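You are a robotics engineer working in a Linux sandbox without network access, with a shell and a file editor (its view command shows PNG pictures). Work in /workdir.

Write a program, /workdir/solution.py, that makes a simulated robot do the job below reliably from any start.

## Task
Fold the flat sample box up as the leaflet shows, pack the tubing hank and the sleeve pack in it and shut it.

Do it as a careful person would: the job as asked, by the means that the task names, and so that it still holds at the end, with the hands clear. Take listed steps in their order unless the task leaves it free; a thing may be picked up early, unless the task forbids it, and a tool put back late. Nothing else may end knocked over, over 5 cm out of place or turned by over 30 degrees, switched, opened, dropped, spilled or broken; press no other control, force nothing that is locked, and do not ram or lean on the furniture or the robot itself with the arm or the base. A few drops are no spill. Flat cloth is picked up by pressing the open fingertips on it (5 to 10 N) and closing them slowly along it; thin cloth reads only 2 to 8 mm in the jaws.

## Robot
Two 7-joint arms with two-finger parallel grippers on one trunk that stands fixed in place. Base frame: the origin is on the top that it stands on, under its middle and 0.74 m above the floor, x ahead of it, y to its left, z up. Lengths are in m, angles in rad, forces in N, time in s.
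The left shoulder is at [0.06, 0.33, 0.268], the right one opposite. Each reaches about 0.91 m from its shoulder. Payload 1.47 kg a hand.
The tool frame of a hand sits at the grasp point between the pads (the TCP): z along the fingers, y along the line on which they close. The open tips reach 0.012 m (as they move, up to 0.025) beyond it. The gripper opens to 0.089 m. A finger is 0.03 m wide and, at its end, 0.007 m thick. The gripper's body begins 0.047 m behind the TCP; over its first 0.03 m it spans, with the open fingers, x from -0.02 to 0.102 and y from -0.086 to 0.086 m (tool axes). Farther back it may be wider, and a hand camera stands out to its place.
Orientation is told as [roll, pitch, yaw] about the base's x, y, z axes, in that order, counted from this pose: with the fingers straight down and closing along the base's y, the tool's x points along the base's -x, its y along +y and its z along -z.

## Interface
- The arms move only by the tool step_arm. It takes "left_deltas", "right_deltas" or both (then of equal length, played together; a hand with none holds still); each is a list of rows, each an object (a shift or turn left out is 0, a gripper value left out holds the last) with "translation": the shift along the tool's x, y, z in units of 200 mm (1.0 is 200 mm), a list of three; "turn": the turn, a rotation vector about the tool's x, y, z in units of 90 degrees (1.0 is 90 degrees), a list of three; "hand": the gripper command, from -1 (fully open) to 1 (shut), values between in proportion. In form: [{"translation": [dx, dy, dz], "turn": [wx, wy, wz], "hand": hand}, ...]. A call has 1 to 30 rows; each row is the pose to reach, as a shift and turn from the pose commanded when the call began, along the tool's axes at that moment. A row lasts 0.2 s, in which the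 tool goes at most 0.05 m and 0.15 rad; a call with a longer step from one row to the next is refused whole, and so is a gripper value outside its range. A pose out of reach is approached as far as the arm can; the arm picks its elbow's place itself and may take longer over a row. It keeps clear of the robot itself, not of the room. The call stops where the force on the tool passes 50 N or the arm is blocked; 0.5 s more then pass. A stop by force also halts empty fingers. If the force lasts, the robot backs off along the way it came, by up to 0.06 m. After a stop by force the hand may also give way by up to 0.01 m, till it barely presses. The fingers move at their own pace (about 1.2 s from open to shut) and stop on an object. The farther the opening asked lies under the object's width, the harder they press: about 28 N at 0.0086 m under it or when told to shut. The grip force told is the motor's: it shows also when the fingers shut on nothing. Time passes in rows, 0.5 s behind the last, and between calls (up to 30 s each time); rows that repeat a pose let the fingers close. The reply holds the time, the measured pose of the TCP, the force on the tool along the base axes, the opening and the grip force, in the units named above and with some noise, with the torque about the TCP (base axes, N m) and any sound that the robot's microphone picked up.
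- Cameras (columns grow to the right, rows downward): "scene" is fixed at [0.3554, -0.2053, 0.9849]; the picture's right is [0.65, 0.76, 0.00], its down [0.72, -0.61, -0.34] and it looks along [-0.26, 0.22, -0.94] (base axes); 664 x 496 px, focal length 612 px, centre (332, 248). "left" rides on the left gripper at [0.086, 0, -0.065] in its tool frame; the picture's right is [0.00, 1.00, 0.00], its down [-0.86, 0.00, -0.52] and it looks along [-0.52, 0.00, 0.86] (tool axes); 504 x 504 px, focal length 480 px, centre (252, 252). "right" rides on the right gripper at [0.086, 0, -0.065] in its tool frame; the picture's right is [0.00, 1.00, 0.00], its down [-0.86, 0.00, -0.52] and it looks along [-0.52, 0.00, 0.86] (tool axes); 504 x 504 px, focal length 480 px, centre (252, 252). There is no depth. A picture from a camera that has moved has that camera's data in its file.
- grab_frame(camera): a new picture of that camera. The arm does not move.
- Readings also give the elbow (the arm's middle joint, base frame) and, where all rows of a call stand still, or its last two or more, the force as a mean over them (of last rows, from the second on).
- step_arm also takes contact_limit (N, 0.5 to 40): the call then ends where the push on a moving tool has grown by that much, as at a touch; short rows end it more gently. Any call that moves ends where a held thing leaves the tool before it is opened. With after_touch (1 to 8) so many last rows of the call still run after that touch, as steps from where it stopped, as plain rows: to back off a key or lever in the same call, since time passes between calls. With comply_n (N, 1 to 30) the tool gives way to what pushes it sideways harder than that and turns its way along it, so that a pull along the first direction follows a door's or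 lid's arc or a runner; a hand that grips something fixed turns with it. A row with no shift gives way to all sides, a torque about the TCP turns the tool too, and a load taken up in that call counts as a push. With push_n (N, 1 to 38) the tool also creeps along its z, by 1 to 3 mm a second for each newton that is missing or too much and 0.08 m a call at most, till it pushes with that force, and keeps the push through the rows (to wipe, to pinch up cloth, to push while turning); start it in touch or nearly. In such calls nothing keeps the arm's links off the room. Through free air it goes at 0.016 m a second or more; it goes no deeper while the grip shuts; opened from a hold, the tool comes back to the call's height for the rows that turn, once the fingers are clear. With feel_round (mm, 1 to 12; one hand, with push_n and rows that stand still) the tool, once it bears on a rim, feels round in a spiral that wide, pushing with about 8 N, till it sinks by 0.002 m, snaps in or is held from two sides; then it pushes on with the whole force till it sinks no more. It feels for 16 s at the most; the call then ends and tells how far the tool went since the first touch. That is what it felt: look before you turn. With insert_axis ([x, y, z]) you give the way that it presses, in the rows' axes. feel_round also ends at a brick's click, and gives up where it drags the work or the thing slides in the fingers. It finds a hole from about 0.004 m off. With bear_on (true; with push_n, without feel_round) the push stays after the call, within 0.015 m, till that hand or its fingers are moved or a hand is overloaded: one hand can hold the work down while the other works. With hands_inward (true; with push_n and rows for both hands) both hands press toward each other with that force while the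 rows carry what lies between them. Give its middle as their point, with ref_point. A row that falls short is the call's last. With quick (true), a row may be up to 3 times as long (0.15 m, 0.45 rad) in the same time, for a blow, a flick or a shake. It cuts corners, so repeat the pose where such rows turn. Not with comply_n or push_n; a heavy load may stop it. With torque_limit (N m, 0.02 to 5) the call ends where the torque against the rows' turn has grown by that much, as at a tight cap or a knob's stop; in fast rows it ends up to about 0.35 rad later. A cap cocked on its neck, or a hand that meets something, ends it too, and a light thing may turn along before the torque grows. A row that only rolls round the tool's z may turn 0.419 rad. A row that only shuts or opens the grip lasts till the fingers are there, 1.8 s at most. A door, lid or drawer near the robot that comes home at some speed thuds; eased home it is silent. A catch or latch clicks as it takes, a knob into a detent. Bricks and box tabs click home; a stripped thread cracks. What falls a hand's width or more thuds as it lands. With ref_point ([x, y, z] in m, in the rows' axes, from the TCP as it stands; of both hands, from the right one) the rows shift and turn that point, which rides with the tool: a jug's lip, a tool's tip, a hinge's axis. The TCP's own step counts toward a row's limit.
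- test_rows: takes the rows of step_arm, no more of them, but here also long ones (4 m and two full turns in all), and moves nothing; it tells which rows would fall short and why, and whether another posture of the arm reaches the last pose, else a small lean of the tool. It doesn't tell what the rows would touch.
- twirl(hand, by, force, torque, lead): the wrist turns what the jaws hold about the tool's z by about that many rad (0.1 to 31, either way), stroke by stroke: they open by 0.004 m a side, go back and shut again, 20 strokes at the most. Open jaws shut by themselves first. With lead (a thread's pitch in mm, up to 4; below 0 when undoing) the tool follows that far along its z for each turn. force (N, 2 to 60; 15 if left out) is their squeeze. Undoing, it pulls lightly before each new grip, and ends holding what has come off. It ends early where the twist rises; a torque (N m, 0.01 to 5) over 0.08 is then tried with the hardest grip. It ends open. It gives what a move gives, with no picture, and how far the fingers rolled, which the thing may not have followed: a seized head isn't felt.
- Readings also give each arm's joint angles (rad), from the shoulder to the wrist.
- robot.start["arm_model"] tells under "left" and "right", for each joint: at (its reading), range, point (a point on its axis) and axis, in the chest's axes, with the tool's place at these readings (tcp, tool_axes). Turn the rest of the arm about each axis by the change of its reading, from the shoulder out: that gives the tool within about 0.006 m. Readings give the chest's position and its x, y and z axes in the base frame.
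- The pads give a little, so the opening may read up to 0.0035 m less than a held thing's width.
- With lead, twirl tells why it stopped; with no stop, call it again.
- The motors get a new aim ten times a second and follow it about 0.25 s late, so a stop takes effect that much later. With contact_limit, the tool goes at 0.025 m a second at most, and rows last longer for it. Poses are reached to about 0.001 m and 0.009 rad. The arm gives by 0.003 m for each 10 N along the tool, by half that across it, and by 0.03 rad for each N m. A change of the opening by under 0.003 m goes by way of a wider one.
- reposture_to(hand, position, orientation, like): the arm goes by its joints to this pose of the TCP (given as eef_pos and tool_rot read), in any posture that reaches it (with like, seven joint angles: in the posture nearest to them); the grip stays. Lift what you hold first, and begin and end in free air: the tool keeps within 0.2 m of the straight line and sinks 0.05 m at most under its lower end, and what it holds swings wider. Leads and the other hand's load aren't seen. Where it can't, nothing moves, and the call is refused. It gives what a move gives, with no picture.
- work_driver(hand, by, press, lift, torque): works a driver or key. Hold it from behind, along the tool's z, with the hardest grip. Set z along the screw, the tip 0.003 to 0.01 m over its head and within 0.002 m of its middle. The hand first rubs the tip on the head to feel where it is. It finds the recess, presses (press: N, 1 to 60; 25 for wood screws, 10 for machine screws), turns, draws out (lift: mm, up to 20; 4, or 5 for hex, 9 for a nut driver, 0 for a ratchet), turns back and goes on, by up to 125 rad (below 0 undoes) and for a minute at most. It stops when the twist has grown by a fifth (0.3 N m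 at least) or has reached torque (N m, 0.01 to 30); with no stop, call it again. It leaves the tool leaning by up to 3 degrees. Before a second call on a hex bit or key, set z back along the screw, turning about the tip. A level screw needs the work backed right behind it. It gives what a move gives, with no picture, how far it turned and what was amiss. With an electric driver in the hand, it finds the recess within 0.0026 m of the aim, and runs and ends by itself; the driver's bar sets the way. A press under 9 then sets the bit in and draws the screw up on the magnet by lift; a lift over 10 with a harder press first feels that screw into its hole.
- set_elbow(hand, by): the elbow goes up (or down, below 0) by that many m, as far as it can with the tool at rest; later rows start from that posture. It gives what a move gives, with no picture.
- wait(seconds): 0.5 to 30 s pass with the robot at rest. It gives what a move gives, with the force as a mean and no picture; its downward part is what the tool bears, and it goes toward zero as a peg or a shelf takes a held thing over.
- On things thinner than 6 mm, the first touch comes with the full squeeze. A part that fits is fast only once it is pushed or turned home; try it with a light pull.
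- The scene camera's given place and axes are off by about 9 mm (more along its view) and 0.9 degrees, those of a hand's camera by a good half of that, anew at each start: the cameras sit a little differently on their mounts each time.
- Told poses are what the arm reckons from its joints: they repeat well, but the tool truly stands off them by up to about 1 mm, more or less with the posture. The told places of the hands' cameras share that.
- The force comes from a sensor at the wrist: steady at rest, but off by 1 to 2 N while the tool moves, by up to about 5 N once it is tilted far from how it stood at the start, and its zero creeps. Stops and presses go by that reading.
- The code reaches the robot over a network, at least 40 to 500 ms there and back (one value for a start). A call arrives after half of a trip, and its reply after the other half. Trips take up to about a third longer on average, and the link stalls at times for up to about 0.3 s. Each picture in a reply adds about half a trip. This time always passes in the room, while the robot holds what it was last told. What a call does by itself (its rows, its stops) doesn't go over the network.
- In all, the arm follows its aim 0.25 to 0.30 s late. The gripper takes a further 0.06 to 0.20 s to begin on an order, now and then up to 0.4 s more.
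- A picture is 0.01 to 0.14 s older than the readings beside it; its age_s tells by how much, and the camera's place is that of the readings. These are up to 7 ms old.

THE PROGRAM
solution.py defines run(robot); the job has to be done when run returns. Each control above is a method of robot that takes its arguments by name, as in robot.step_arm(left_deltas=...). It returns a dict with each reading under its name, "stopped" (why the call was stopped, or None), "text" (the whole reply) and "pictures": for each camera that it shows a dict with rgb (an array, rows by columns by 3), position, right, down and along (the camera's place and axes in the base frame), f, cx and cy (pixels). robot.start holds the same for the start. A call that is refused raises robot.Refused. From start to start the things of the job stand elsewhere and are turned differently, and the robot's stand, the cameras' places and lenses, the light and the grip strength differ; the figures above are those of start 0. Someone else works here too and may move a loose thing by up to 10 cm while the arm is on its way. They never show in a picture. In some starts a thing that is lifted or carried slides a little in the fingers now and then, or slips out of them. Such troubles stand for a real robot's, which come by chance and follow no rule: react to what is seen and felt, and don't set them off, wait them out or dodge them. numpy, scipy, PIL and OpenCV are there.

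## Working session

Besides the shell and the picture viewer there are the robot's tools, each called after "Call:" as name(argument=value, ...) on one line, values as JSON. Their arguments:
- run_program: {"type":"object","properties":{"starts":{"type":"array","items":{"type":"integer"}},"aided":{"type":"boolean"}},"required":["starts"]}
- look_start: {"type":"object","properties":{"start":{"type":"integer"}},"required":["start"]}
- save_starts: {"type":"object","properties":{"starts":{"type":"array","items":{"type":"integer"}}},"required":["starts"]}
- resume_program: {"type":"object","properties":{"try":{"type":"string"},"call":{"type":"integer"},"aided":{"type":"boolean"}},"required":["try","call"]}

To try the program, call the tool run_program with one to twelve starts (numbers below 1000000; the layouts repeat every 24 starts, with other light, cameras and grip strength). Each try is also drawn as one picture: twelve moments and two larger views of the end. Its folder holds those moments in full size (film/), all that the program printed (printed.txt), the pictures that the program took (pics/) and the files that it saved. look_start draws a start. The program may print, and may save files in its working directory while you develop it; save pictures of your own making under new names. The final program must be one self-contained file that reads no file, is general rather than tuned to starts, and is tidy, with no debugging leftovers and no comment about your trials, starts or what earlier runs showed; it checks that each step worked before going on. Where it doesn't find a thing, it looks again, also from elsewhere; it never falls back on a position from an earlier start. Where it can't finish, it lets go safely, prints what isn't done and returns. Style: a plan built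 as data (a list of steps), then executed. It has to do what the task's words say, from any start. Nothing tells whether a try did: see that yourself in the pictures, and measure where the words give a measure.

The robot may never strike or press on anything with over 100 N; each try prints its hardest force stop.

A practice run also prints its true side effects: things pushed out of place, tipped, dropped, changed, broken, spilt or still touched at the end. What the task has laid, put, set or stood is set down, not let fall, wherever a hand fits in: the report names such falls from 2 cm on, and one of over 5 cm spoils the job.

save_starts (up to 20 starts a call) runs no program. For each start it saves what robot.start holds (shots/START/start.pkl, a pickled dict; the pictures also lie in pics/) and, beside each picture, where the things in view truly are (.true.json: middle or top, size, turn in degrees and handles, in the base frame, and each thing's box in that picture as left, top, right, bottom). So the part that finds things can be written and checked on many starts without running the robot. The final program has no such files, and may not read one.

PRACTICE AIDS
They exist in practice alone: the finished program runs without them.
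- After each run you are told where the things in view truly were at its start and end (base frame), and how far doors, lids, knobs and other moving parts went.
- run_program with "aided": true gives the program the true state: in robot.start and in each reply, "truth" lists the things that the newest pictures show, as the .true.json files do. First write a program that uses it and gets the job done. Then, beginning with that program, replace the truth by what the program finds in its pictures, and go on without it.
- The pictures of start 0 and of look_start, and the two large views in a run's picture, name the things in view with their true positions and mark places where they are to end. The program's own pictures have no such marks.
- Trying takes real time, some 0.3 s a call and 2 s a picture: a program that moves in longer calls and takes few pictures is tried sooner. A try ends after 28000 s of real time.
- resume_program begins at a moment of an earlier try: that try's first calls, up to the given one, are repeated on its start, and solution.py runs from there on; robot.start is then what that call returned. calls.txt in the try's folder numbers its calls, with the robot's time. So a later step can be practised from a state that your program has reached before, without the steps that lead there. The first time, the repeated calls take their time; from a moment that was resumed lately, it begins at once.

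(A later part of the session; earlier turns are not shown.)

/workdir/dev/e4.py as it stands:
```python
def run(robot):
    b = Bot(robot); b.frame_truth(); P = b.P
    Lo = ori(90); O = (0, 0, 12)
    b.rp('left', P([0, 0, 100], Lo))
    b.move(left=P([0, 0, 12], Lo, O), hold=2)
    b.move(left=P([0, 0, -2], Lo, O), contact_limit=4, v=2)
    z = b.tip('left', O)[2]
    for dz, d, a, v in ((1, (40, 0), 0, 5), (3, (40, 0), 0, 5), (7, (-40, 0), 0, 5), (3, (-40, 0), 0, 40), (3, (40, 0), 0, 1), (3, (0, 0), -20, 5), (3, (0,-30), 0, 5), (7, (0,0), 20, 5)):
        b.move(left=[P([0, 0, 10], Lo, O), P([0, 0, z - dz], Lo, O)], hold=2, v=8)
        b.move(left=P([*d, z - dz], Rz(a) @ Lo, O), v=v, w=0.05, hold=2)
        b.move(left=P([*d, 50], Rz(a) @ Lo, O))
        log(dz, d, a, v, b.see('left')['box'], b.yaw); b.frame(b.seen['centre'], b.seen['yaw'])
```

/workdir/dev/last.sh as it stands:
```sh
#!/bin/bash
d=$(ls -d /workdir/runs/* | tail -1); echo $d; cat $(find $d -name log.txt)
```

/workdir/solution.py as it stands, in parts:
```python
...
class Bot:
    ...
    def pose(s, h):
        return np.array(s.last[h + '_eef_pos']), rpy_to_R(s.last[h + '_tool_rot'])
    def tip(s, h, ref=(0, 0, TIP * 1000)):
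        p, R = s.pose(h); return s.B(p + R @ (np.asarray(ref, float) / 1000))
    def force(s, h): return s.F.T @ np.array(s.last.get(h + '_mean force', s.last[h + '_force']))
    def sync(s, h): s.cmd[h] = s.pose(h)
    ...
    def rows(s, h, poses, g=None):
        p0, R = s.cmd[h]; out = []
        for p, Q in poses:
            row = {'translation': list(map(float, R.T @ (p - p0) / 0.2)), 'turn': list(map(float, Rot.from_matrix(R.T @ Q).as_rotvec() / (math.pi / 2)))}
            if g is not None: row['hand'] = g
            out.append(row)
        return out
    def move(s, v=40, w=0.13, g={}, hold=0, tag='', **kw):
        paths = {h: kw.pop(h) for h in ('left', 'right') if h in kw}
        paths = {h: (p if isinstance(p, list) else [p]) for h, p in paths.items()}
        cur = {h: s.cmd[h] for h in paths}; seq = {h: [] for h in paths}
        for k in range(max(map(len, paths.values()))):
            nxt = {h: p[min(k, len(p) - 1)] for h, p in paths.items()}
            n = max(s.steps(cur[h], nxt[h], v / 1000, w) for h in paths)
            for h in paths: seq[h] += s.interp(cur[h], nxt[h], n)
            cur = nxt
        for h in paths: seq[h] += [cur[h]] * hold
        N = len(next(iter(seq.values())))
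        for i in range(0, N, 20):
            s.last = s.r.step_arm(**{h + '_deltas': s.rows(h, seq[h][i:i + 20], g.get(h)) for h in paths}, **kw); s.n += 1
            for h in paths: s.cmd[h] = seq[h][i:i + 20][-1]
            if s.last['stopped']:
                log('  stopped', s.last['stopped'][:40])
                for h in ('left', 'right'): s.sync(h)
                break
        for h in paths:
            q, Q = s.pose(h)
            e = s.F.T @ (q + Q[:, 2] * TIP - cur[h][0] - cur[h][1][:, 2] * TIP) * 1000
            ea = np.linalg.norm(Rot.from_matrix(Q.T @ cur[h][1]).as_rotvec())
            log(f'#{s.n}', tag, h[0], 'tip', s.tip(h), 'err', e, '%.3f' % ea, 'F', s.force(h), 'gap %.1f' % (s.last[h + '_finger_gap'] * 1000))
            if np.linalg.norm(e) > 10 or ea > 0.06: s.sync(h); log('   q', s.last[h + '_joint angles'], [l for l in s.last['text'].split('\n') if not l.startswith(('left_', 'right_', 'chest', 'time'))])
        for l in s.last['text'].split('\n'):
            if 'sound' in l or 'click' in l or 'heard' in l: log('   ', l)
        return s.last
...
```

Call:
run_program(starts=[3], aided=true)

```text
start 3: the program ran to its end; ended at 118 s after 51 calls; force stops 0; side effects: flat box is still touched; picture: runs/023_start3/film.png
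truly, at the start (base frame, m): flat sample box middle [0.197, -0.048, 0.002], turned 94.0 degrees; tubing hank middle [0.203, -0.279, 0.009], turned -18.0 degrees; flat sample box inside top [0.195, -0.048, 0.003], turned 94.0 degrees; sleeve pack middle [0.032, 0.187, 0.013], turned 43.0 degrees; flat sample box right front ear middle [0.276, 0.058, 0.002], turned to -0.0 degrees (shut 90.0, open 0.0); flat sample box inner wall middle [0.326, -0.04, 0.002], turned to 0.0 degrees (shut 90.0, open 0.0); flat sample box wall top middle [0.304, -0.041, 0.002], turned to -0.0 degrees (shut 90.0, open 0.0); flat sample box front wall middle [0.281, -0.043, 0.002], turned to -0.0 degrees (shut 90.0, open 0.0); flat sample box right side middle [0.191, 0.053, 0.002], turned to 0.0 degrees (shut 90.0, open 0.0); flat sample box left front ear middle [0.288, -0.144, 0.002], turned to -0.0 degrees (shut 90.0, open 0.0); flat sample box right back ear middle [0.108, 0.047, 0.002], turned to 0.0 degrees (shut 90.0, open 0.0); flat sample box left side middle [0.203, -0.149, 0.002], turned to 0.0 degrees (shut 90.0, open 0.0); flat sample box back wall middle [0.113, -0.053, 0.002], turned to -0.0 degrees (shut 90.0, open 0.0); flat sample box left back ear middle [0.121, -0.154, 0.002], turned to 0.0 degrees (shut 90.0, open 0.0)
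truly, at the end (base frame, m): flat sample box middle [0.197, -0.049, 0.002], turned 94.0 degrees; tubing hank middle [0.203, -0.279, 0.009], turned -18.0 degrees; flat sample box inside top [0.196, -0.049, 0.003], turned 94.0 degrees; sleeve pack middle [0.032, 0.187, 0.013], turned 43.0 degrees; flat sample box right side middle [0.191, 0.052, 0.002], turned to 0.2 degrees (shut 90.0, open 0.0); flat sample box back wall middle [0.114, -0.054, 0.002], turned to 0.1 degrees (shut 90.0, open 0.0); flat sample box front wall middle [0.281, -0.044, 0.002], turned to 0.0 degrees (shut 90.0, open 0.0); flat sample box right back ear middle [0.108, 0.047, 0.002], turned to 0.1 degrees (shut 90.0, open 0.0); flat sample box right front ear middle [0.276, 0.057, 0.002], turned to 0.0 degrees (shut 90.0, open 0.0); flat sample box wall top middle [0.304, -0.042, 0.002], turned to -0.0 degrees (shut 90.0, open 0.0); flat sample box left side middle [0.203, -0.149, 0.005], turned to 9.7 degrees (shut 90.0, open 0.0); flat sample box inner wall middle [0.326, -0.041, 0.002], turned to -0.0 degrees (shut 90.0, open 0.0); flat sample box left back ear middle [0.121, -0.154, 0.005], turned to 0.0 degrees (shut 90.0, open 0.0); flat sample box left front ear middle [0.288, -0.144, 0.005], turned to 0.0 degrees (shut 90.0, open 0.0); flat sample box lid middle [0.035, -0.059, 0.002], turned to -0.0 degrees (shut 90.0, open 0.0); flat sample box right lid wing middle [0.027, 0.032, 0.002], turned to 0.0 degrees (shut 90.0, open 0.0)
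truly, parts that move: flat sample box right front ear turns from 90 (shut) to 0 (open) degrees: -0 at the start, -0 to -0 on the way, 0 at the end; flat sample box inner wall turns from 90 (shut) to 0 (open) degrees: 0 at the start, 0 to 0 on the way, -0 at the end; flat sample box wall top turns from 90 (shut) to 0 (open) degrees: -0 at the start, -0 to -0 on the way, -0 at the end; flat sample box front wall turns from 90 (shut) to 0 (open) degrees: -0 at the start, -0 to -0 on the way, 0 at the end; flat sample box right side turns from 90 (shut) to 0 (open) degrees: 0 at the start, 0 to 0.2 on the way, 0.2 at the end; flat sample box left front ear turns from 90 (shut) to 0 (open) degrees: -0 at the start, -0 to -0 on the way, 0 at the end; flat sample box right back ear turns from 90 (shut) to 0 (open) degrees: 0 at the start, 0 to 0.1 on the way, 0.1 at the end; flat sample box left side turns from 90 (shut) to 0 (open) degrees: 0 at the start, 0 to 27.4 on the way, 9.7 at the end
```

```bash
cd /workdir; sh dev/last.sh
```

```text
/workdir/runs/023_start3
#1 rp l [149.9   0.1  80. ] [0.016, -1.08, 1.115, 2.841, 1.0, 1.229, 1.946] None
#2 rp r [-29.7   0.7  99.5] [1.028, -0.429, -0.344, 2.82, 0.499, 0.867, 0.291] None
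#3 hold r tip [ -0.7 -11.3  12.7] err [-0.7 -1.3  0. ] 0.005 F [ 0.3  0.4 -0.4] gap 0.0
#4 press r tip [ -0.  -10.9   7.2] err [-0.  -0.9  3.5] 0.004 F [-2.9  1.2 10.1] gap 0.0
#5 above l tip [142.9   0.1   7.6] err [ 0.9  0.1 -0.4] 0.010 F [-0.3  0.3 -0.4] gap 0.5
#6 edge l tip [135.1   0.1   0. ] err [ 5.1  0.1 -0.5] 0.015 F [ 9.1 -0.6  3.8] gap 0.0
#7 lift l tip [123.2   0.   21.1] err [ 0.5  0.  -0.2] 0.008 F [ 0.   0.4 -0.6] gap 0.0
#8 again l tip [141.7   0.5   1.4] err [-0.3  0.5 -0.1] 0.010 F [-0.2  0.1 -0.6] gap 0.0
#10 fold l tip [73.9  0.5 22.1] err [0.4 0.5 0.2] 0.010 F [ 0.1  0.3 -0.4] gap 0.0
#11 off l tip [121.7   0.4  69.9] err [-0.3  0.4 -0.1] 0.007 F [ 0.   0.5 -0.2] gap 0.0
#12 up r tip [ -0.6 -10.5  76.4] err [-0.6 -0.5 -0.1] 0.002 F [ 0.3  0.4 -0.1] gap 0.0
#13  r tip [-120.7  -30.9  100.1] err [-0.7 -0.9  0.1] 0.009 F [ 0.3  0.2 -0.2] gap 0.0
#14  l tip [87.6  0.6 69.6] err [ 0.6  0.6 -0.4] 0.007 F [-0.1 -0.2 -0.7] gap 44.5
#15  l tip [86.9  0.2 15.7] err [-0.1  0.2 -0.3] 0.006 F [ 0.4 -0.2 -0.4] gap 44.5
#16 grip l tip [87.1  0.3 15.7] err [ 0.1  0.3 -0.3] 0.006 F [ 0.3 -0.4 -0.5] gap 0.0
#17 carry l tip [86.8 -0.2 16. ] err [-0.2 -0.2  0. ] 0.004 F [ 0.2 -0.3 -0.4] gap 0.0
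#18 grip l tip [86.8 -0.2 16. ] err [-0.2 -0.2  0. ] 0.004 F [ 0.3 -0.1 -0.5] gap 34.8
#19  l tip [100.3  -0.  100.3] err [ 0.3 -0.   0.3] 0.003 F [-0.1  0.1 -0.8] gap 34.8
#20 SEE {'box': ([-49.0, 28.0, 2.0], 94.0, 0), 'LS': 0, 'LFE': 0, 'RS': 0, 'RFE': 0, 'LBE': 0, 'RBE': 0, 'FW': 0, 'WT': 0, 'IW': 0, 'BW': 0, 'LW': 0, 'RW': 0}
{'box': ([-49.0, 28.0, 2.0], 94.0, 0), 'LS': 0, 'LFE': 0, 'RS': 0, 'RFE': 0, 'LBE': 0, 'RBE': 0, 'FW': 0, 'WT': 0, 'IW': 0, 'BW': 0, 'LW': 0, 'RW': 0} [0.197, -0.049, 0.002]
#21  l tip [129.7 -49.6  80. ] err [-0.3  0.4  0. ] 0.004 F [-0.1 -0.2 -0.7] gap 0.0
#22 hold r tip [-30.5  -0.1   9.8] err [-0.5 -0.1  0.5] 0.003 F [0.8 0.  0.5] gap 0.0
#23 press r tip [-29.5  -0.1   4.3] err [ 0.5 -0.1  4. ] 0.009 F [ 0.1 -0.5 10.4] gap 0.0
#24 ear0 l tip [118.  -75.6  14.4] err [-0.1 -0.  -0.6] 0.006 F [ 0.4  0.2 -0.9] gap 0.0
#25 ear l tip [ 60.3 -48.2  14.6] err [ 0.1 -0.1 -0.4] 0.004 F [-0.1  0.1 -0.5] gap 0.0
#26 earup l tip [ 56.3 -63.6  64.9] err [-0.2  0.8 -0.1] 0.004 F [ 0.1  0.2 -0.4] gap 0.0
#27 ear0 l tip [119.3  75.3  14.6] err [ 1.3 -0.3 -0.4] 0.005 F [ 0.3  0.6 -0.8] gap 0.0
#28 ear l tip [60.7 48.  14.6] err [ 0.5 -0.  -0.4] 0.004 F [ 0.2  0.3 -0.8] gap 0.0
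#29 earup l tip [56.7 65.5 65. ] err [0.1 1.  0. ] 0.004 F [ 0.3  0.4 -0.6] gap 0.0
#30  l tip [130.5   0.3  99.5] err [ 0.5  0.3 -0.5] 0.005 F [ 0.4 -0.1 -0.3] gap 0.0
#31 SEE {'box': ([1.0, -0.0, 2.0], 94.0, 0), 'LS': 0, 'BW': 0, 'FW': 0, 'LBE': 0, 'LFE': 0, 'WT': 0, 'RS': 0, 'IW': 0, 'RBE': 0, 'RFE': 0, 'LID': 0, 'LW': 0}
#32 up r tip [-29.9  -0.5  76.1] err [ 0.1 -0.5  0.1] 0.005 F [ 0.5 -0.  -0.1] gap 0.0
#33  r tip [-150.4    0.5  100.8] err [-0.4  0.5  0.8] 0.013 F [ 0.3  0.2 -0.1] gap 0.0
#34 hold l tip [29.5 -0.   8.9] err [-0.5 -0.  -0.3] 0.005 F [ 0.6 -0.6 -0.2] gap 0.0
#35 press l tip [29.9 -0.   3.7] err [-0.1 -0.   3.4] 0.002 F [ 4.3  1.3 11.5] gap 0.0
#36  r tip [-150.5    0.3   79.9] err [-0.5  0.3 -0.1] 0.009 F [ 0.2 -0.   0.2] gap 0.0
#37 above r tip [-142.8    0.2    8.1] err [-0.8  0.2  0.1] 0.008 F [ 0.1  0.1 -0.2] gap 0.0
#38 edge r tip [-134.     1.     0.3] err [-4.   1.  -0.2] 0.018 F [-12.3  -0.6   4.7] gap 0.0
#39 lift r tip [-127.6    2.2   19.9] err [-5.   2.2 -1.4] 0.023 F [-12.3   0.1   1.4] gap 0.0
#40 again r tip [-142.4    0.2    1.6] err [-0.4  0.2  0.1] 0.008 F [ 0.   0.3 -0.2] gap 0.0
#42 fold r tip [-73.7  -0.4  21.8] err [-0.2 -0.4 -0.1] 0.007 F [0.1 0.1 0. ] gap 0.0
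#43 off r tip [-121.9    0.3   70.5] err [0.1 0.3 0.5] 0.007 F [0.1 0.2 0.1] gap 0.0
#44 ear0 r tip [-118.3  -75.5   15.1] err [-0.3  0.1  0.1] 0.008 F [-0.1  0.3  0.3] gap 0.0
#45 ear r tip [-60.6 -48.4  15.6] err [-0.4 -0.3  0.6] 0.007 F [ 0.4  0.1 -0.2] gap 0.0
#46 earup r tip [-57.  -65.4  65.5] err [-0.5 -0.9  0.5] 0.008 F [ 0.5  0.3 -0.1] gap 0.0
#47 ear0 r tip [-117.3   76.2   16.1] err [0.8 0.6 1.1] 0.009 F [-0.2  0.6 -0.3] gap 0.0
#48 ear r tip [-60.7  47.5  15.4] err [-0.5 -0.6  0.4] 0.009 F [ 0.5  0.3 -0.1] gap 0.0
#49 earup r tip [-56.1  63.7  66. ] err [ 0.4 -0.7  1. ] 0.006 F [ 0.4  0.3 -0.3] gap 0.0
#50  r tip [-130.6    0.2  100.2] err [-0.6  0.2  0.2] 0.006 F [ 0.2 -0.   0. ] gap 0.0
#51 SEE {'box': ([0.0, 0.0, 2.0], 94.0, 0), 'RS': 0, 'BW': 0, 'FW': 0, 'RBE': 0, 'RFE': 0, 'WT': 0, 'LS': 10, 'IW': 0, 'LBE': 0, 'LFE': 0, 'LID': 0, 'RW': 0}
```

```bash
cd /workdir; cat > dev/core.py <<'EOF'
import math
from dataclasses import dataclass, replace

import cv2
import numpy as np
from scipy.spatial.transform import Rotation

# ---------------------------------------------------------------- geometry (mm, degrees)

DOWN = np.diag([-1.0, 1.0, -1.0])   # tool axes with the fingers straight down
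TIP = 24.5                          # the shut fingertips, beyond the TCP
FULL_GAP = 88.7
HANDS = ('left', 'right')


def sin(a):
    return math.sin(math.radians(a))


def cos(a):
    return math.cos(math.radians(a))


def wrap(a):
    return (a + 180) % 360 - 180


def turn(axis, a):
    return Rotation.from_euler(axis, a, degrees=True).as_matrix()


def rotvec(matrix):
    return Rotation.from_matrix(matrix).as_rotvec()


def attitude(cam, lean=0, to=0):
    """Tool axes: the camera's side faces azimuth cam, then the wrist leans toward azimuth to."""
    return turn('z', to) @ turn('y', lean) @ turn('z', cam + 180 - to) @ DOWN


@dataclass(frozen=True)
class Way:
    """A waypoint of the shut fingertips; step is the travel per row, wait the rows spent there."""
    tip: np.ndarray
    axes: np.ndarray
    step: float = 40
    gap: float = None
    wait: int = 0

    def shifted(self, by, **changes):
        return replace(self, tip=self.tip + by, **changes)


@dataclass(frozen=True)
class Frame:
    """A place on the table."""
    x: float = 0
    y: float = 0
    yaw: float = 0

    @property
    def axes(self):
        return turn('z', self.yaw)

    def to_base(self, p):
        return np.asarray(p, float) @ self.axes.T + [self.x, self.y, 0]

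    def to_local(self, p):
        return (np.asarray(p, float) - [self.x, self.y, 0]) @ self.axes

    def moved(self, x=0, y=0, yaw=0):
        return Frame(*self.to_base([x, y, 0])[:2], self.yaw + yaw)

    def way(self, tip, axes, **options):
        return Way(self.to_base(tip), self.axes @ axes, **options)


class Failed(Exception):
    """A step did not work."""


# ---------------------------------------------------------------- the arms

class Arms:
    """Plays waypoints on the robot and keeps track of what it was last told."""

    def __init__(self, robot):
        self.robot = robot
        self.reply = robot.start
        self.aim = {hand: self.measured(hand) for hand in HANDS}
        self.sounds = ''

    def measured(self, hand):
        axes = Rotation.from_euler('xyz', self.reply[hand + '_tool_rot']).as_matrix() @ DOWN
        return Way(1000 * np.array(self.reply[hand + '_eef_pos']) + TIP * axes[:, 2], axes)

    def force(self, hand):
        return np.array(self.reply.get(hand + '_mean force', self.reply[hand + '_force']))

    def gap(self, hand):
        return 1000 * self.reply[hand + '_finger_gap']

    @staticmethod
    def between(start, ways):
        """One waypoint per row."""
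        out = []
        for way in ways:
            spin = rotvec(start.axes.T @ way.axes)
            count = max(1, math.ceil(np.linalg.norm(way.tip - start.tip) / way.step),
                        math.ceil(np.linalg.norm(spin) / 0.14))
            for k in range(1, count + 1):
                axes = start.axes @ Rotation.from_rotvec(spin * k / count).as_matrix()
                out.append(Way(start.tip + (way.tip - start.tip) * k / count, axes, gap=way.gap))
            out += [out[-1]] * way.wait
            start = way
        return out

    @staticmethod
    def rows(start, ways):
        out = []
        for way in ways:
            shift = way.tip - TIP * way.axes[:, 2] - start.tip + TIP * start.axes[:, 2]
            out.append({'translation': (start.axes.T @ shift / 200).tolist(),
                        'turn': (rotvec(start.axes.T @ way.axes) / (math.pi / 2)).tolist()})
            if way.gap is not None:
                out[-1]['hand'] = float(np.clip(1 - 2 * way.gap / FULL_GAP, -1, 1))
        return out

    def go(self, paths, **options):
        """Plays {hand: waypoints}. Returns False where a contact_limit ended the move."""
        paths = {hand: self.between(self.aim[hand], ways) for hand, ways in paths.items()}
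        count = max(map(len, paths.values()))
        paths = {hand: ways + ways[-1:] * (count - len(ways)) for hand, ways in paths.items()}
        self.sounds = ''
        for k in range(0, count, 30):
            deltas = {hand + '_deltas': self.rows(self.aim[hand], ways[k:k + 30]) for hand, ways in paths.items()}
            self.reply = self.robot.step_arm(**deltas, **options)
            self.sounds += self.reply['text']
            self.aim.update({hand: ways[k:k + 30][-1] for hand, ways in paths.items()})
            DBG(self, paths)  # DEV
            if self.reply['stopped'] or 'out of reach' in self.reply['text']:
                self.aim = {hand: self.measured(hand) for hand in HANDS}
                if 'contact_limit' in options and self.reply['stopped']:
                    return False
                raise Failed('a move fell short: ' + str(self.reply['stopped'] or 'out of reach'))
        return True

    def swing(self, hand, way, like=None):
        """Goes there by the joints, through free air."""
        options = {} if like is None else {'like': list(like)}
        self.reply = self.robot.reposture_to(
            hand=hand, position=((way.tip - TIP * way.axes[:, 2]) / 1000).tolist(),
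            orientation=Rotation.from_matrix(way.axes @ DOWN.T).as_euler('xyz').tolist(), **options)
        self.aim[hand] = self.measured(hand)
        DBG(self, [hand], q=True)  # DEV

    def bear(self, hand, direction, newtons, limit=10):
        """Moves on along direction (or back) till the tool pushes with that force. Returns the travel."""
        travel = 0
        for _ in range(4):
            missing = newtons + self.force(hand) @ direction
            if abs(missing) < 0.15 * newtons:
                return travel
            by = float(np.clip(missing / 3, -5, min(5, limit - travel)))
            if abs(by) < 0.3:
                break
            travel += by
            self.go({hand: [self.aim[hand].shifted(by * direction, step=3, gap=None, wait=2)]})
        raise Failed('the finger found nothing firm to bear on')
EOF
cat > dev/dbg.py <<'EOF'


# ---- DEV
np.set_printoptions(precision=1, suppress=True)
LOG = open('log.txt', 'w')
def log(*a): print(*a, file=LOG, flush=True)
SHORT = {'right side': 'RS', 'left side': 'LS', 'right front ear': 'RFE', 'left front ear': 'LFE', 'right back ear': 'RBE', 'left back ear': 'LBE',
         'front wall': 'FW', 'wall top': 'WT', 'inner wall': 'IW', 'back wall': 'BW', 'lid': 'LID', 'lid flap': 'FLAP', 'right lid wing': 'RW', 'left lid wing': 'LW'}
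class D: n = 0; job = None; tag = ''; quiet = False
def DBG(arms, hands, q=False):
    D.n += 1; f = getattr(D.job, 'box', None) or Frame(); r = arms.reply
    s = f"#{D.n} {r['time']:.0f}s {D.tag}"; D.tag = ''
    for h in hands:
        m = arms.measured(h)
        s += f" | {h[0]} {f.to_local(m.tip)} e{(m.tip - arms.aim[h].tip) @ f.axes} F{arms.force(h) @ f.axes} g{arms.gap(h):.1f}"
        if q: s += ' q' + str(np.round(np.degrees(r[h + '_joint angles'])).astype(int))
    extra = [l[:230] for l in r['text'].split('\n') if not l.startswith(('left_', 'right_', 'chest', 'time', 'stops so', 'left joints', 'right joints'))]
    log(s.replace('  ', ' ').replace('  ', ' ').replace('[ ', '['), *extra)
def truth_frame(truth):
    t = [t for t in truth if t['name'] == 'flat sample box']
    if not t: return None
    t = t[0]; f = Frame(1000 * t['centre'][0], 1000 * t['centre'][1], t['yaw'])
    return f
def see(job, *cams):
    out = {}; f = None
    for c in cams:
        r = job.robot.grab_frame(camera=c); D.n += 1
        for t in r.get('truth', []):
            n = t['name'].replace('flat sample box ', '')
            if n in SHORT: out[SHORT[n]] = round(t['now'])
            if n == 'flat sample box': f = truth_frame([t]); out['box'] = (np.round(job.box.to_local(1000 * np.array(t['centre']))).tolist(), round(wrap(t['yaw'] - job.box.yaw)), t['tilt'])
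    log(f'#{D.n} SEE', ' '.join(f'{k}={v}' for k, v in sorted(out.items())))
    return f
EOF
cat > dev/fold.py <<'EOF'


UP = np.array([0.0, 0.0, 1.0])


def reach_of_finger(axes, direction):
    """How far the shut fingers stand out from their middle in that direction."""
    x, y, _ = np.abs(direction @ axes)
    return max(15.5 * x + 6.5 * y, 8 * x + 12.5 * y)


def heading(az):
    return np.array([cos(az), sin(az), 0.0])


class Job:
    def __init__(self, robot):
        self.robot = robot
        self.arms = Arms(robot)
        self.box = None
        D.job = self  # DEV

    def go(self, hand, *ways, **options):
        return self.arms.go({hand: list(ways)}, **options)

    def at(self, tip, axes, **options):
        return self.box.way(tip, axes, **options)

    def above(self, hand, z, **options):
        aim = self.arms.aim[hand]
        return Way(np.array([*aim.tip[:2], z]), aim.axes, **options)

    def hold_down(self, hand, xy, axes, newtons=26):
        low = 3 + 15.5 * abs(axes[2, 0]) + 5 * abs(axes[2, 1])
        self.go(hand, self.at([*xy, 75], axes, gap=0), self.at([*xy, low + 4], axes),
                self.at([*xy, low - newtons / 3.6], axes, step=4, wait=2))
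        self.arms.bear(hand, -UP, newtons)

    def raise_panel(self, hand, az, hinge, length, along=0, angle=138, cam=None, push=16, arm=30):
        axes = attitude(az if cam is None else cam)
        out, half = heading(az), reach_of_finger(axes, heading(az))
        outward = self.box.axes @ out

        def at(u, z, **options):
            return self.at(out * (hinge + u + half) + heading(az + 90) * along + UP * z, axes, **options)

        self.go(hand, at(length + 6, 70, gap=0), at(length + 6, 8), at(length + 5, 0.7, step=4),
                at(length - 5, 0.7, step=3, wait=2))
        radius = length - 5 - self.arms.bear(hand, -outward, push)
        self.go(hand, *[at(radius * cos(a), 0.7 + radius * sin(a), step=4) for a in range(4, 50, 4)])
        ways = [at(length + 5, radius * sin(48), step=12), at(length + 5, 1.5, step=12), at(length - 4, 1.5, step=5)]
        for a in range(10, 91, 5):
            ways.append(at(length * cos(a) + 1.5 * sin(a) - 5, np.clip(length * sin(a) - 6, 1.5, arm), step=6))
        for a in np.linspace(100, angle, 5):
            ways.append(at(arm * cos(a) + 1.5 * sin(a) - 1.5, 1.5 + arm * sin(a) - 1.5 * cos(a), step=6))
        self.go(hand, *ways[:-1], replace(ways[-1], wait=2))
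        if self.arms.force(hand) @ outward < 1.5:
            raise Failed('the finger slid off the panel')
        self.go(hand, at(5, arm + 3, step=15), at(22, arm + 3, step=15), at(25, 70))

    def fold_ear(self, hand, side, end, axes, angle=150):
        path = []
        for a in [-25, *range(0, angle + 1, 15)]:
            crease = np.array([side * (93 if a < 80 else 86), end * 60.7, 15])
            normal = np.array([side * cos(a), end * sin(a), 0])
            path.append(crease + 24 * np.array([-side * sin(a), end * cos(a), 0])
                        + normal * (1.5 + reach_of_finger(axes, normal)))
        self.go(hand, self.at(path[0] + 50 * UP, axes, gap=0), *[self.at(p, axes, step=20) for p in path],
                self.at(path[-1], axes), self.at(path[-3], axes, step=20), self.at(path[-3] + 50 * UP, axes, step=25))

    def slide_box(self, hand, goal):
        """Slides the gripped box over the table."""
        start, aim = self.box, self.arms.aim[hand]
        tip, axes = start.to_local(aim.tip), start.axes.T @ aim.axes
        count = int(abs(goal.yaw - start.yaw) / 7) + 1
        places = np.linspace([start.x, start.y, start.yaw], [goal.x, goal.y, goal.yaw], count + 1)[1:]
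        self.box = goal
        self.go(hand, *[Frame(*p).way(tip, axes, step=15) for p in places])
EOF
cat > dev/x2.py <<'EOF'
HAND = {1: 'left', -1: 'right'}
def run(robot):
    j = Job(robot); j.box = truth_frame(robot.start['truth']); a = j.arms; A = attitude
    a.swing('left', j.at([150, 0, 80], A(0))); a.swing('right', j.at([-30, 0, 100], A(-90, 30, -135)))
    j.hold_down('right', (0, -10), A(-90, 30, -150))
    j.raise_panel('left', 0, 81.5, 39)
    G = lambda z, **k: j.at([87, 0, z], A(-90, 15, 0), **k)
    a.go({'right': [j.above('right', 70), j.at([-120, -30, 100], A(-90))], 'left': [G(70, gap=45), G(16, step=20)]})
    j.go('left', G(16, gap=0))
    j.slide_box('left', Frame(225, 0, 90))
    j.go('left', G(16, gap=35)); j.go('left', j.at([100, 0, 100], A(-90)))
    j.box = see(j, 'left')
    j.go('left', j.at([130, -50, 80], A(-90), gap=0))
    for s in (1, -1):
        j.hold_down(HAND[-s], (-s * 30, 0), A(-90, 30, 90 + 90 * s), 26 if s < 0 else 12)
        if s < 0:
            j.raise_panel('right', 180, 81.5, 39)
        j.fold_ear(HAND[s], s, -1, A(-90)); j.fold_ear(HAND[s], s, 1, A(-90))
        j.go(HAND[s], j.at([s * 130, 0, 100], A(-90)))
        see(j, HAND[s])
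        if s > 0:
            j.go('right', j.above('right', 70), j.at([-150, 0, 100], A(180)))
EOF
cat dev/core.py dev/fold.py dev/dbg.py dev/x2.py > solution.py
```

```text
(no output)
```

Call:
run_program(starts=[3], aided=true)

```text
start 3: the program crashed; ended at 22 s after 7 calls; force stops 0; side effects: flat box is still touched; picture: runs/024_start3/film.png
truly, at the start (base frame, m): flat sample box middle [0.197, -0.048, 0.002], turned 94.0 degrees; tubing hank middle [0.203, -0.279, 0.009], turned -18.0 degrees; flat sample box inside top [0.195, -0.048, 0.003], turned 94.0 degrees; sleeve pack middle [0.032, 0.187, 0.013], turned 43.0 degrees; flat sample box right front ear middle [0.276, 0.058, 0.002], turned to -0.0 degrees (shut 90.0, open 0.0); flat sample box inner wall middle [0.326, -0.04, 0.002], turned to 0.0 degrees (shut 90.0, open 0.0); flat sample box wall top middle [0.304, -0.041, 0.002], turned to -0.0 degrees (shut 90.0, open 0.0); flat sample box front wall middle [0.281, -0.043, 0.002], turned to -0.0 degrees (shut 90.0, open 0.0); flat sample box right side middle [0.191, 0.053, 0.002], turned to 0.0 degrees (shut 90.0, open 0.0); flat sample box left front ear middle [0.288, -0.144, 0.002], turned to -0.0 degrees (shut 90.0, open 0.0); flat sample box right back ear middle [0.108, 0.047, 0.002], turned to 0.0 degrees (shut 90.0, open 0.0); flat sample box left side middle [0.203, -0.149, 0.002], turned to 0.0 degrees (shut 90.0, open 0.0); flat sample box back wall middle [0.113, -0.053, 0.002], turned to -0.0 degrees (shut 90.0, open 0.0); flat sample box left back ear middle [0.121, -0.154, 0.002], turned to 0.0 degrees (shut 90.0, open 0.0)
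truly, at the end (base frame, m): flat sample box middle [0.199, -0.046, 0.002], turned 94.0 degrees; tubing hank middle [0.203, -0.279, 0.009], turned -18.0 degrees; flat sample box inside top [0.197, -0.046, 0.003], turned 94.0 degrees; flat sample box right side middle [0.192, 0.055, 0.006], turned to 14.6 degrees (shut 90.0, open 0.0); flat sample box front wall middle [0.282, -0.04, 0.002], turned to 0.0 degrees (shut 90.0, open 0.0); flat sample box wall top middle [0.305, -0.039, 0.002], turned to -0.0 degrees (shut 90.0, open 0.0); flat sample box right back ear middle [0.109, 0.049, 0.006], turned to 0.1 degrees (shut 90.0, open 0.0); flat sample box right front ear middle [0.277, 0.06, 0.006], turned to 0.0 degrees (shut 90.0, open 0.0); flat sample box back wall middle [0.115, -0.051, 0.002], turned to 0.0 degrees (shut 90.0, open 0.0); flat sample box left front ear middle [0.29, -0.141, 0.002], turned to 0.0 degrees (shut 90.0, open 0.0); flat sample box inner wall middle [0.328, -0.037, 0.002], turned to -0.0 degrees (shut 90.0, open 0.0); flat sample box left back ear middle [0.123, -0.152, 0.002], turned to 0.1 degrees (shut 90.0, open 0.0); flat sample box right lid wing middle [0.028, 0.034, 0.002], turned to -0.0 degrees (shut 90.0, open 0.0); flat sample box lid middle [0.037, -0.057, 0.002], turned to -0.0 degrees (shut 90.0, open 0.0); flat sample box left lid wing middle [0.041, -0.148, 0.002], turned to 0.0 degrees (shut 90.0, open 0.0); flat sample box lid flap middle [-0.037, -0.062, 0.002], turned to -0.0 degrees (shut 90.0, open 0.0)
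truly, parts that move: flat sample box right front ear turns from 90 (shut) to 0 (open) degrees: -0 at the start, -0 to -0 on the way, 0 at the end; flat sample box inner wall turns from 90 (shut) to 0 (open) degrees: 0 at the start, 0 to 0 on the way, -0 at the end; flat sample box wall top turns from 90 (shut) to 0 (open) degrees: -0 at the start, -0 to -0 on the way, -0 at the end; flat sample box front wall turns from 90 (shut) to 0 (open) degrees: -0 at the start, -0 to -0 on the way, 0 at the end; flat sample box right side turns from 90 (shut) to 0 (open) degrees: 0 at the start, 0 to 39 on the way, 14.6 at the end; flat sample box left front ear turns from 90 (shut) to 0 (open) degrees: -0 at the start, -0 to -0 on the way, 0 at the end; flat sample box right back ear turns from 90 (shut) to 0 (open) degrees: 0 at the start, 0 to 0.1 on the way, 0.1 at the end; flat sample box left side turns from 90 (shut) to 0 (open) degrees: 0 at the start, 0 to 0.1 on the way, 0.1 at the end
Traceback (most recent call last):
  File "solution.py", line 286, in run
    j.raise_panel('left', 0, 81.5, 39)
    ~~~~~~~~~~~~~^^^^^^^^^^^^^^^^^^^^^
  File "solution.py", line 225, in raise_panel
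    self.go(hand, *ways[:-1], replace(ways[-1], wait=2))
    ~~~~~~~^^^^^^^^^^^^^^^^^^^^^^^^^^^^^^^^^^^^^^^^^^^^^
  File "solution.py", line 193, in go
    return self.arms.go({hand: list(ways)}, **options)
           ~~~~~~~~~~~~^^^^^^^^^^^^^^^^^^^^^^^^^^^^^^^
  File "solution.py", line 145, in go
    raise Failed('a move fell short: ' + str(self.reply['stopped'] or 'out of reach'))
<run_path>.Failed: a move fell short: stopped in row 4 (left hand): the held thing left the tool; the commanded pose is now the measured one
```

```bash
cd /workdir; sh dev/last.sh
```

```text
/workdir/runs/024_start3
#1 6s | l [150.3 0.1 80.1] e[0. 0. 0.] F[0.2 0.1 -0.3] g88.7 q[1 -62 64 163 57 71 111]
#2 10s | r [-29.7 0.3 100. ] e[0. 0. 0.] F[0.5 0.2 0.1] g88.7 q[59 -25 -20 162 29 50 17]
#3 12s | r [-0.3 -11. 6.8] e[-0.3 -1. 5. ] F[-4.7 3.5 17.7] g0.0
#4 14s | r [-0.2 -11.1 6.6] e[-0.2 -1.1 7.6] F[-7.7 5.9 27.4] g0.0
#5 17s | l [138.5 0.9 0.2] e[7.5 0.9 -0.5] F[15.7 1.5 7.2] g0.0
#6 20s | l [129. 1.1 24.7] e[9.2 1.1 -1.3] F[19.1 1.6 9. ] g0.0
#7 22s | l [136.6 -0.1 25.3] e[62.4 -0.1 2.6] F[0.7 0.2 -0.7] g0.0 stopped in row 4 (left hand): the held thing left the tool; the commanded pose is now the measured one
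```

```bash
cd /workdir; python3 - <<'EOF'
s=open('dev/core.py').read()
a=s.index('    def go(self, paths'); b=s.index('    def swing(')
s=s[:a]+'''    def go(self, paths, holding=False, **options):
        """Plays {hand: waypoints}. Returns False where a contact_limit ended the move."""
        paths = {hand: self.between(self.aim[hand], ways) for hand, ways in paths.items()}
        count = max(map(len, paths.values()))
        paths = {hand: ways + ways[-1:] * (count - len(ways)) for hand, ways in paths.items()}
        self.sounds = ''
        done = 0
        while done < count:
            part = {hand: ways[done:done + 30] for hand, ways in paths.items()}
            self.reply = self.robot.step_arm(
                **{hand + '_deltas': self.rows(self.aim[hand], ways) for hand, ways in part.items()}, **options)
            self.sounds += self.reply['text']
            self.aim.update({hand: ways[-1] for hand, ways in part.items()})
            DBG(self, paths)  # DEV
            stopped = self.reply['stopped'] or ('out of reach' in self.reply['text'] and 'out of reach')
            if stopped:
                meant, self.aim = self.aim, {hand: self.measured(hand) for hand in HANDS}
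                if 'left the tool' in stopped and not holding:
                    # A finger that slides off the card counts as losing a hold: take the move up again.
                    row = int(re.search(r'row (\\d+)', stopped).group(1))
                    rest = {hand: paths[hand][done + row - 1:] if hand in paths else [meant[hand]] for hand in HANDS}
                    return self.go(rest, **options)
                if 'contact_limit' in options and self.reply['stopped']:
                    return False
                raise Failed('a move fell short: ' + stopped)
            done += 30
        return True

'''+s[b:]
s=s.replace('import math\n','import math\nimport re\n')
open('dev/core.py','w').write(s)
s=open('dev/x2.py').read()
s=s.replace("j.raise_panel('left', 0, 81.5, 39)","j.raise_panel('left', 0, 81.5, 39, cam=-15)").replace("j.raise_panel('right', 180, 81.5, 39)","j.raise_panel('right', 180, 81.5, 39, cam=195)").replace("A(0))","A(-15))").replace("A(180))","A(195))")
open('dev/x2.py','w').write(s)
EOF
cat dev/core.py dev/fold.py dev/dbg.py dev/x2.py > solution.py
```

```text
(no output)
```

Call:
run_program(starts=[3], aided=true)

```text
start 3: the program ran to its end; ended at 98 s after 37 calls; force stops 0; side effects: flat box is still touched; flat box right side is still touched; picture: runs/025_start3/film.png
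truly, at the start (base frame, m): flat sample box middle [0.197, -0.048, 0.002], turned 94.0 degrees; tubing hank middle [0.203, -0.279, 0.009], turned -18.0 degrees; flat sample box inside top [0.195, -0.048, 0.003], turned 94.0 degrees; sleeve pack middle [0.032, 0.187, 0.013], turned 43.0 degrees; flat sample box right front ear middle [0.276, 0.058, 0.002], turned to -0.0 degrees (shut 90.0, open 0.0); flat sample box inner wall middle [0.326, -0.04, 0.002], turned to 0.0 degrees (shut 90.0, open 0.0); flat sample box wall top middle [0.304, -0.041, 0.002], turned to -0.0 degrees (shut 90.0, open 0.0); flat sample box front wall middle [0.281, -0.043, 0.002], turned to -0.0 degrees (shut 90.0, open 0.0); flat sample box right side middle [0.191, 0.053, 0.002], turned to 0.0 degrees (shut 90.0, open 0.0); flat sample box left front ear middle [0.288, -0.144, 0.002], turned to -0.0 degrees (shut 90.0, open 0.0); flat sample box right back ear middle [0.108, 0.047, 0.002], turned to 0.0 degrees (shut 90.0, open 0.0); flat sample box left side middle [0.203, -0.149, 0.002], turned to 0.0 degrees (shut 90.0, open 0.0); flat sample box back wall middle [0.113, -0.053, 0.002], turned to -0.0 degrees (shut 90.0, open 0.0); flat sample box left back ear middle [0.121, -0.154, 0.002], turned to 0.0 degrees (shut 90.0, open 0.0)
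truly, at the end (base frame, m): flat sample box middle [0.225, -0.005, 0.002], turned 89.0 degrees; tubing hank middle [0.203, -0.279, 0.009], turned -18.0 degrees; flat sample box inside top [0.224, -0.005, 0.003], turned 89.0 degrees; sleeve pack middle [0.032, 0.187, 0.013], turned 43.0 degrees; flat sample box right side middle [0.226, 0.088, 0.018], turned to 56.4 degrees (shut 90.0, open 0.0); flat sample box right front ear middle [0.295, 0.068, 0.03], turned to 71.3 degrees (shut 90.0, open 0.0); flat sample box right back ear middle [0.158, 0.071, 0.029], turned to 71.3 degrees (shut 90.0, open 0.0); flat sample box front wall middle [0.309, -0.006, 0.002], turned to 0.1 degrees (shut 90.0, open 0.0); flat sample box back wall middle [0.142, -0.004, 0.002], turned to 0.2 degrees (shut 90.0, open 0.0); flat sample box left side middle [0.224, -0.093, 0.02], turned to 69.3 degrees (shut 90.0, open 0.0); flat sample box wall top middle [0.332, -0.006, 0.002], turned to -0.0 degrees (shut 90.0, open 0.0); flat sample box left front ear middle [0.294, -0.073, 0.028], turned to 69.0 degrees (shut 90.0, open 0.0); flat sample box left back ear middle [0.156, -0.073, 0.027], turned to 68.8 degrees (shut 90.0, open 0.0); flat sample box inner wall middle [0.355, -0.006, 0.002], turned to -0.0 degrees (shut 90.0, open 0.0); flat sample box lid middle [0.063, -0.003, 0.002], turned to 0.0 degrees (shut 90.0, open 0.0); flat sample box right lid wing middle [0.061, 0.088, 0.002], turned to 0.0 degrees (shut 90.0, open 0.0)
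truly, parts that move: flat sample box right front ear turns from 90 (shut) to 0 (open) degrees: -0 at the start, -0 to 72 on the way, 71.3 at the end; flat sample box inner wall turns from 90 (shut) to 0 (open) degrees: 0 at the start, 0 to 0 on the way, -0 at the end; flat sample box wall top turns from 90 (shut) to 0 (open) degrees: -0 at the start, -0 to -0 on the way, -0 at the end; flat sample box front wall turns from 90 (shut) to 0 (open) degrees: -0 at the start, -0 to 0.1 on the way, 0.1 at the end; flat sample box right side turns from 90 (shut) to 0 (open) degrees: 0 at the start, 0 to 134.1 on the way, 56.4 at the end; flat sample box left front ear turns from 90 (shut) to 0 (open) degrees: -0 at the start, -9.6 to 69.6 on the way, 69 at the end; flat sample box right back ear turns from 90 (shut) to 0 (open) degrees: 0 at the start, -0.1 to 72 on the way, 71.3 at the end; flat sample box left side turns from 90 (shut) to 0 (open) degrees: 0 at the start, -0.1 to 138.9 on the way, 69.3 at the end
```

```bash
cd /workdir; sh dev/last.sh
```

```text
/workdir/runs/025_start3
#1 6s | l [150.3 0.3 79.8] e[0. 0. 0.] F[0.1 0.1 -0.6] g88.7 q[1 -63 64 163 58 71 96]
#2 9s | r [-29.8 0.2 99.9] e[0. 0. 0.] F[0.4 0.2 -0.5] g88.7 q[59 -25 -19 162 29 50 17]
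#3 12s | r [0.8 -10.7 7. ] e[0.8 -0.7 5.2] F[-4.4 3.1 15.7] g0.0
#4 13s | r [1. -10.9 6.7] e[1. -0.9 8.3] F[-7.8 5.9 27.3] g0.0
#5 17s | l [135.9 -0.3 0.3] e[3.7 -0.3 -0.4] F[7.5 -0.1 3.7] g0.0
#6 18s | l [135.9 -0.3 0.2] e[6.5 -0.3 -0.5] F[12.5 0.2 7.2] g0.0
#7 20s | l [135.8 -0.2 0.2] e[7.7 -0.2 -0.5] F[12.9 -0.6 4.9] g0.0
#8 21s | l [135.7 -0.2 0.2] e[8.5 -0.2 -0.5] F[15. -0.4 6. ] g0.0
#9 24s | l [128.8 1. 19.3] e[11.2 1. -2.9] F[19.4 0.7 4.3] g0.0
#10 31s | l [76.5 -0.6 22.5] e[1.2 -0.6 -0.2] F[3.2 -0.3 1.5] g0.0
#11 32s | l [76.5 -0.6 22.5] e[1.2 -0.6 -0.2] F[3.2 -0.5 1.6] g0.0
#12 34s | l [122.7 -0.4 70.1] e[-0.4 -0.4 0.1] F[-0.5 -0.5 -0.8] g0.0
#13 37s | r [-120.1 -31.1 99.6] e[-0.1 -1.1 -0.4] F[0.4 0.2 0.1] g0.0 | l [87.1 -0.3 15.7] e[0.1 -0.3 -0.3] F[0. 0.4 -0.3] g44.5
#14 39s | l [86.9 -0.4 16.2] e[-0.1 -0.4 0.2] F[-0. 0.1 -0. ] g2.7
#15 41s | l [86.6 0.2 16.3] e[-0.4 0.2 0.3] F[0.4 0.2 0.8] g2.7
#16 42s | l [86.6 0.2 16.3] e[-0.4 0.2 0.3] F[0.2 -0.2 -0.3] g34.8
#17 44s | l [100.1 -0.3 100.3] e[0.1 -0.3 0.3] F[0. -0.2 -0.8] g34.8
#18 SEE BW=0 FW=0 IW=0 LBE=0 LFE=0 LID=0 LS=0 RBE=0 RFE=0 RS=72 RW=0 WT=0 box=([1.0, 0.0, 2.0], 0, 0)
#19 45s | l [129.5 -50.6 79.5] e[-0.5 -0.6 -0.5] F[-0.3 0.5 -0.4] g0.0
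#20 48s | r [-29.5 0.1 3.9] e[0.5 0.1 1.7] F[-1.3 1. 8.8] g0.0
#21 49s | r [-29.5 0.1 3.7] e[0.5 0.1 2.6] F[-2.3 1.1 11.3] g0.0
#22 54s | l [55.4 -64. 64.7] e[-0.8 0.4 -0.3] F[0.2 0.1 -0.3] g0.0
#23 59s | l [56.3 64.7 64.9] e[0.2 0.3 -0.1] F[-0.1 0.3 -1. ] g0.0
#24 61s | l [130.4 -0.4 99.8] e[0.4 -0.4 -0.2] F[-0.3 0.5 -0.9] g0.0
#25 SEE BW=0 FW=0 IW=0 LBE=0 LFE=0 LID=0 LS=0 LW=0 RBE=71 RFE=71 RS=67 WT=0 box=([1.0, 0.0, 2.0], 0, 0)
#26 64s | r [-150.2 0.2 99.6] e[-0.2 0.2 -0.4] F[0.1 0.3 -0.1] g0.0
#27 67s | l [30.4 -0.6 4.4] e[0.4 -0.6 6.1] F[6.2 4.8 23.9] g0.0
#28 70s | r [-140.  1.1 0.2] e[-7.8 1.1 -0.5] F[-19.5 -2.5 8.7] g0.0
#29 72s | r [-139.8 1.2 0.2] e[-6.5 1.2 -0.5] F[-16.8 -2.7 6.9] g0.0
#30 75s | r [-128.9 2. 27. ] e[-7.2 2. 0.2] F[-18.6 -0. 11.1] g0.0
#31 82s | r [-78.1 0.3 22.9] e[-2.8 0.3 0.2] F[-7.5 0.8 4.4] g0.0
#32 83s | r [-77.9 0.3 22.7] e[-2.6 0.3 0. ] F[-6.9 0.8 3.7] g0.0
#33 85s | r [-123.5 0.1 69.3] e[-0.4 0.1 -0.7] F[-0.1 -0.1 0.2] g0.0
#34 91s | r [-55.9 -64.8 64.7] e[0.2 -0.4 -0.3] F[0.4 0. 0. ] g0.0
#35 96s | r [-56.2 65.1 65.5] e[-0.1 0.6 0.5] F[0.1 0.2 0. ] g0.0
#36 98s | r [-130.5 0.1 100.1] e[-0.5 0.1 0.1] F[0.7 0. 0.3] g0.0
#37 SEE BW=0 FW=0 IW=0 LBE=69 LFE=69 LID=0 LS=69 RBE=71 RFE=71 RS=56 RW=0 WT=0 box=([-6.0, -0.0, 2.0], -1, 0)
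```

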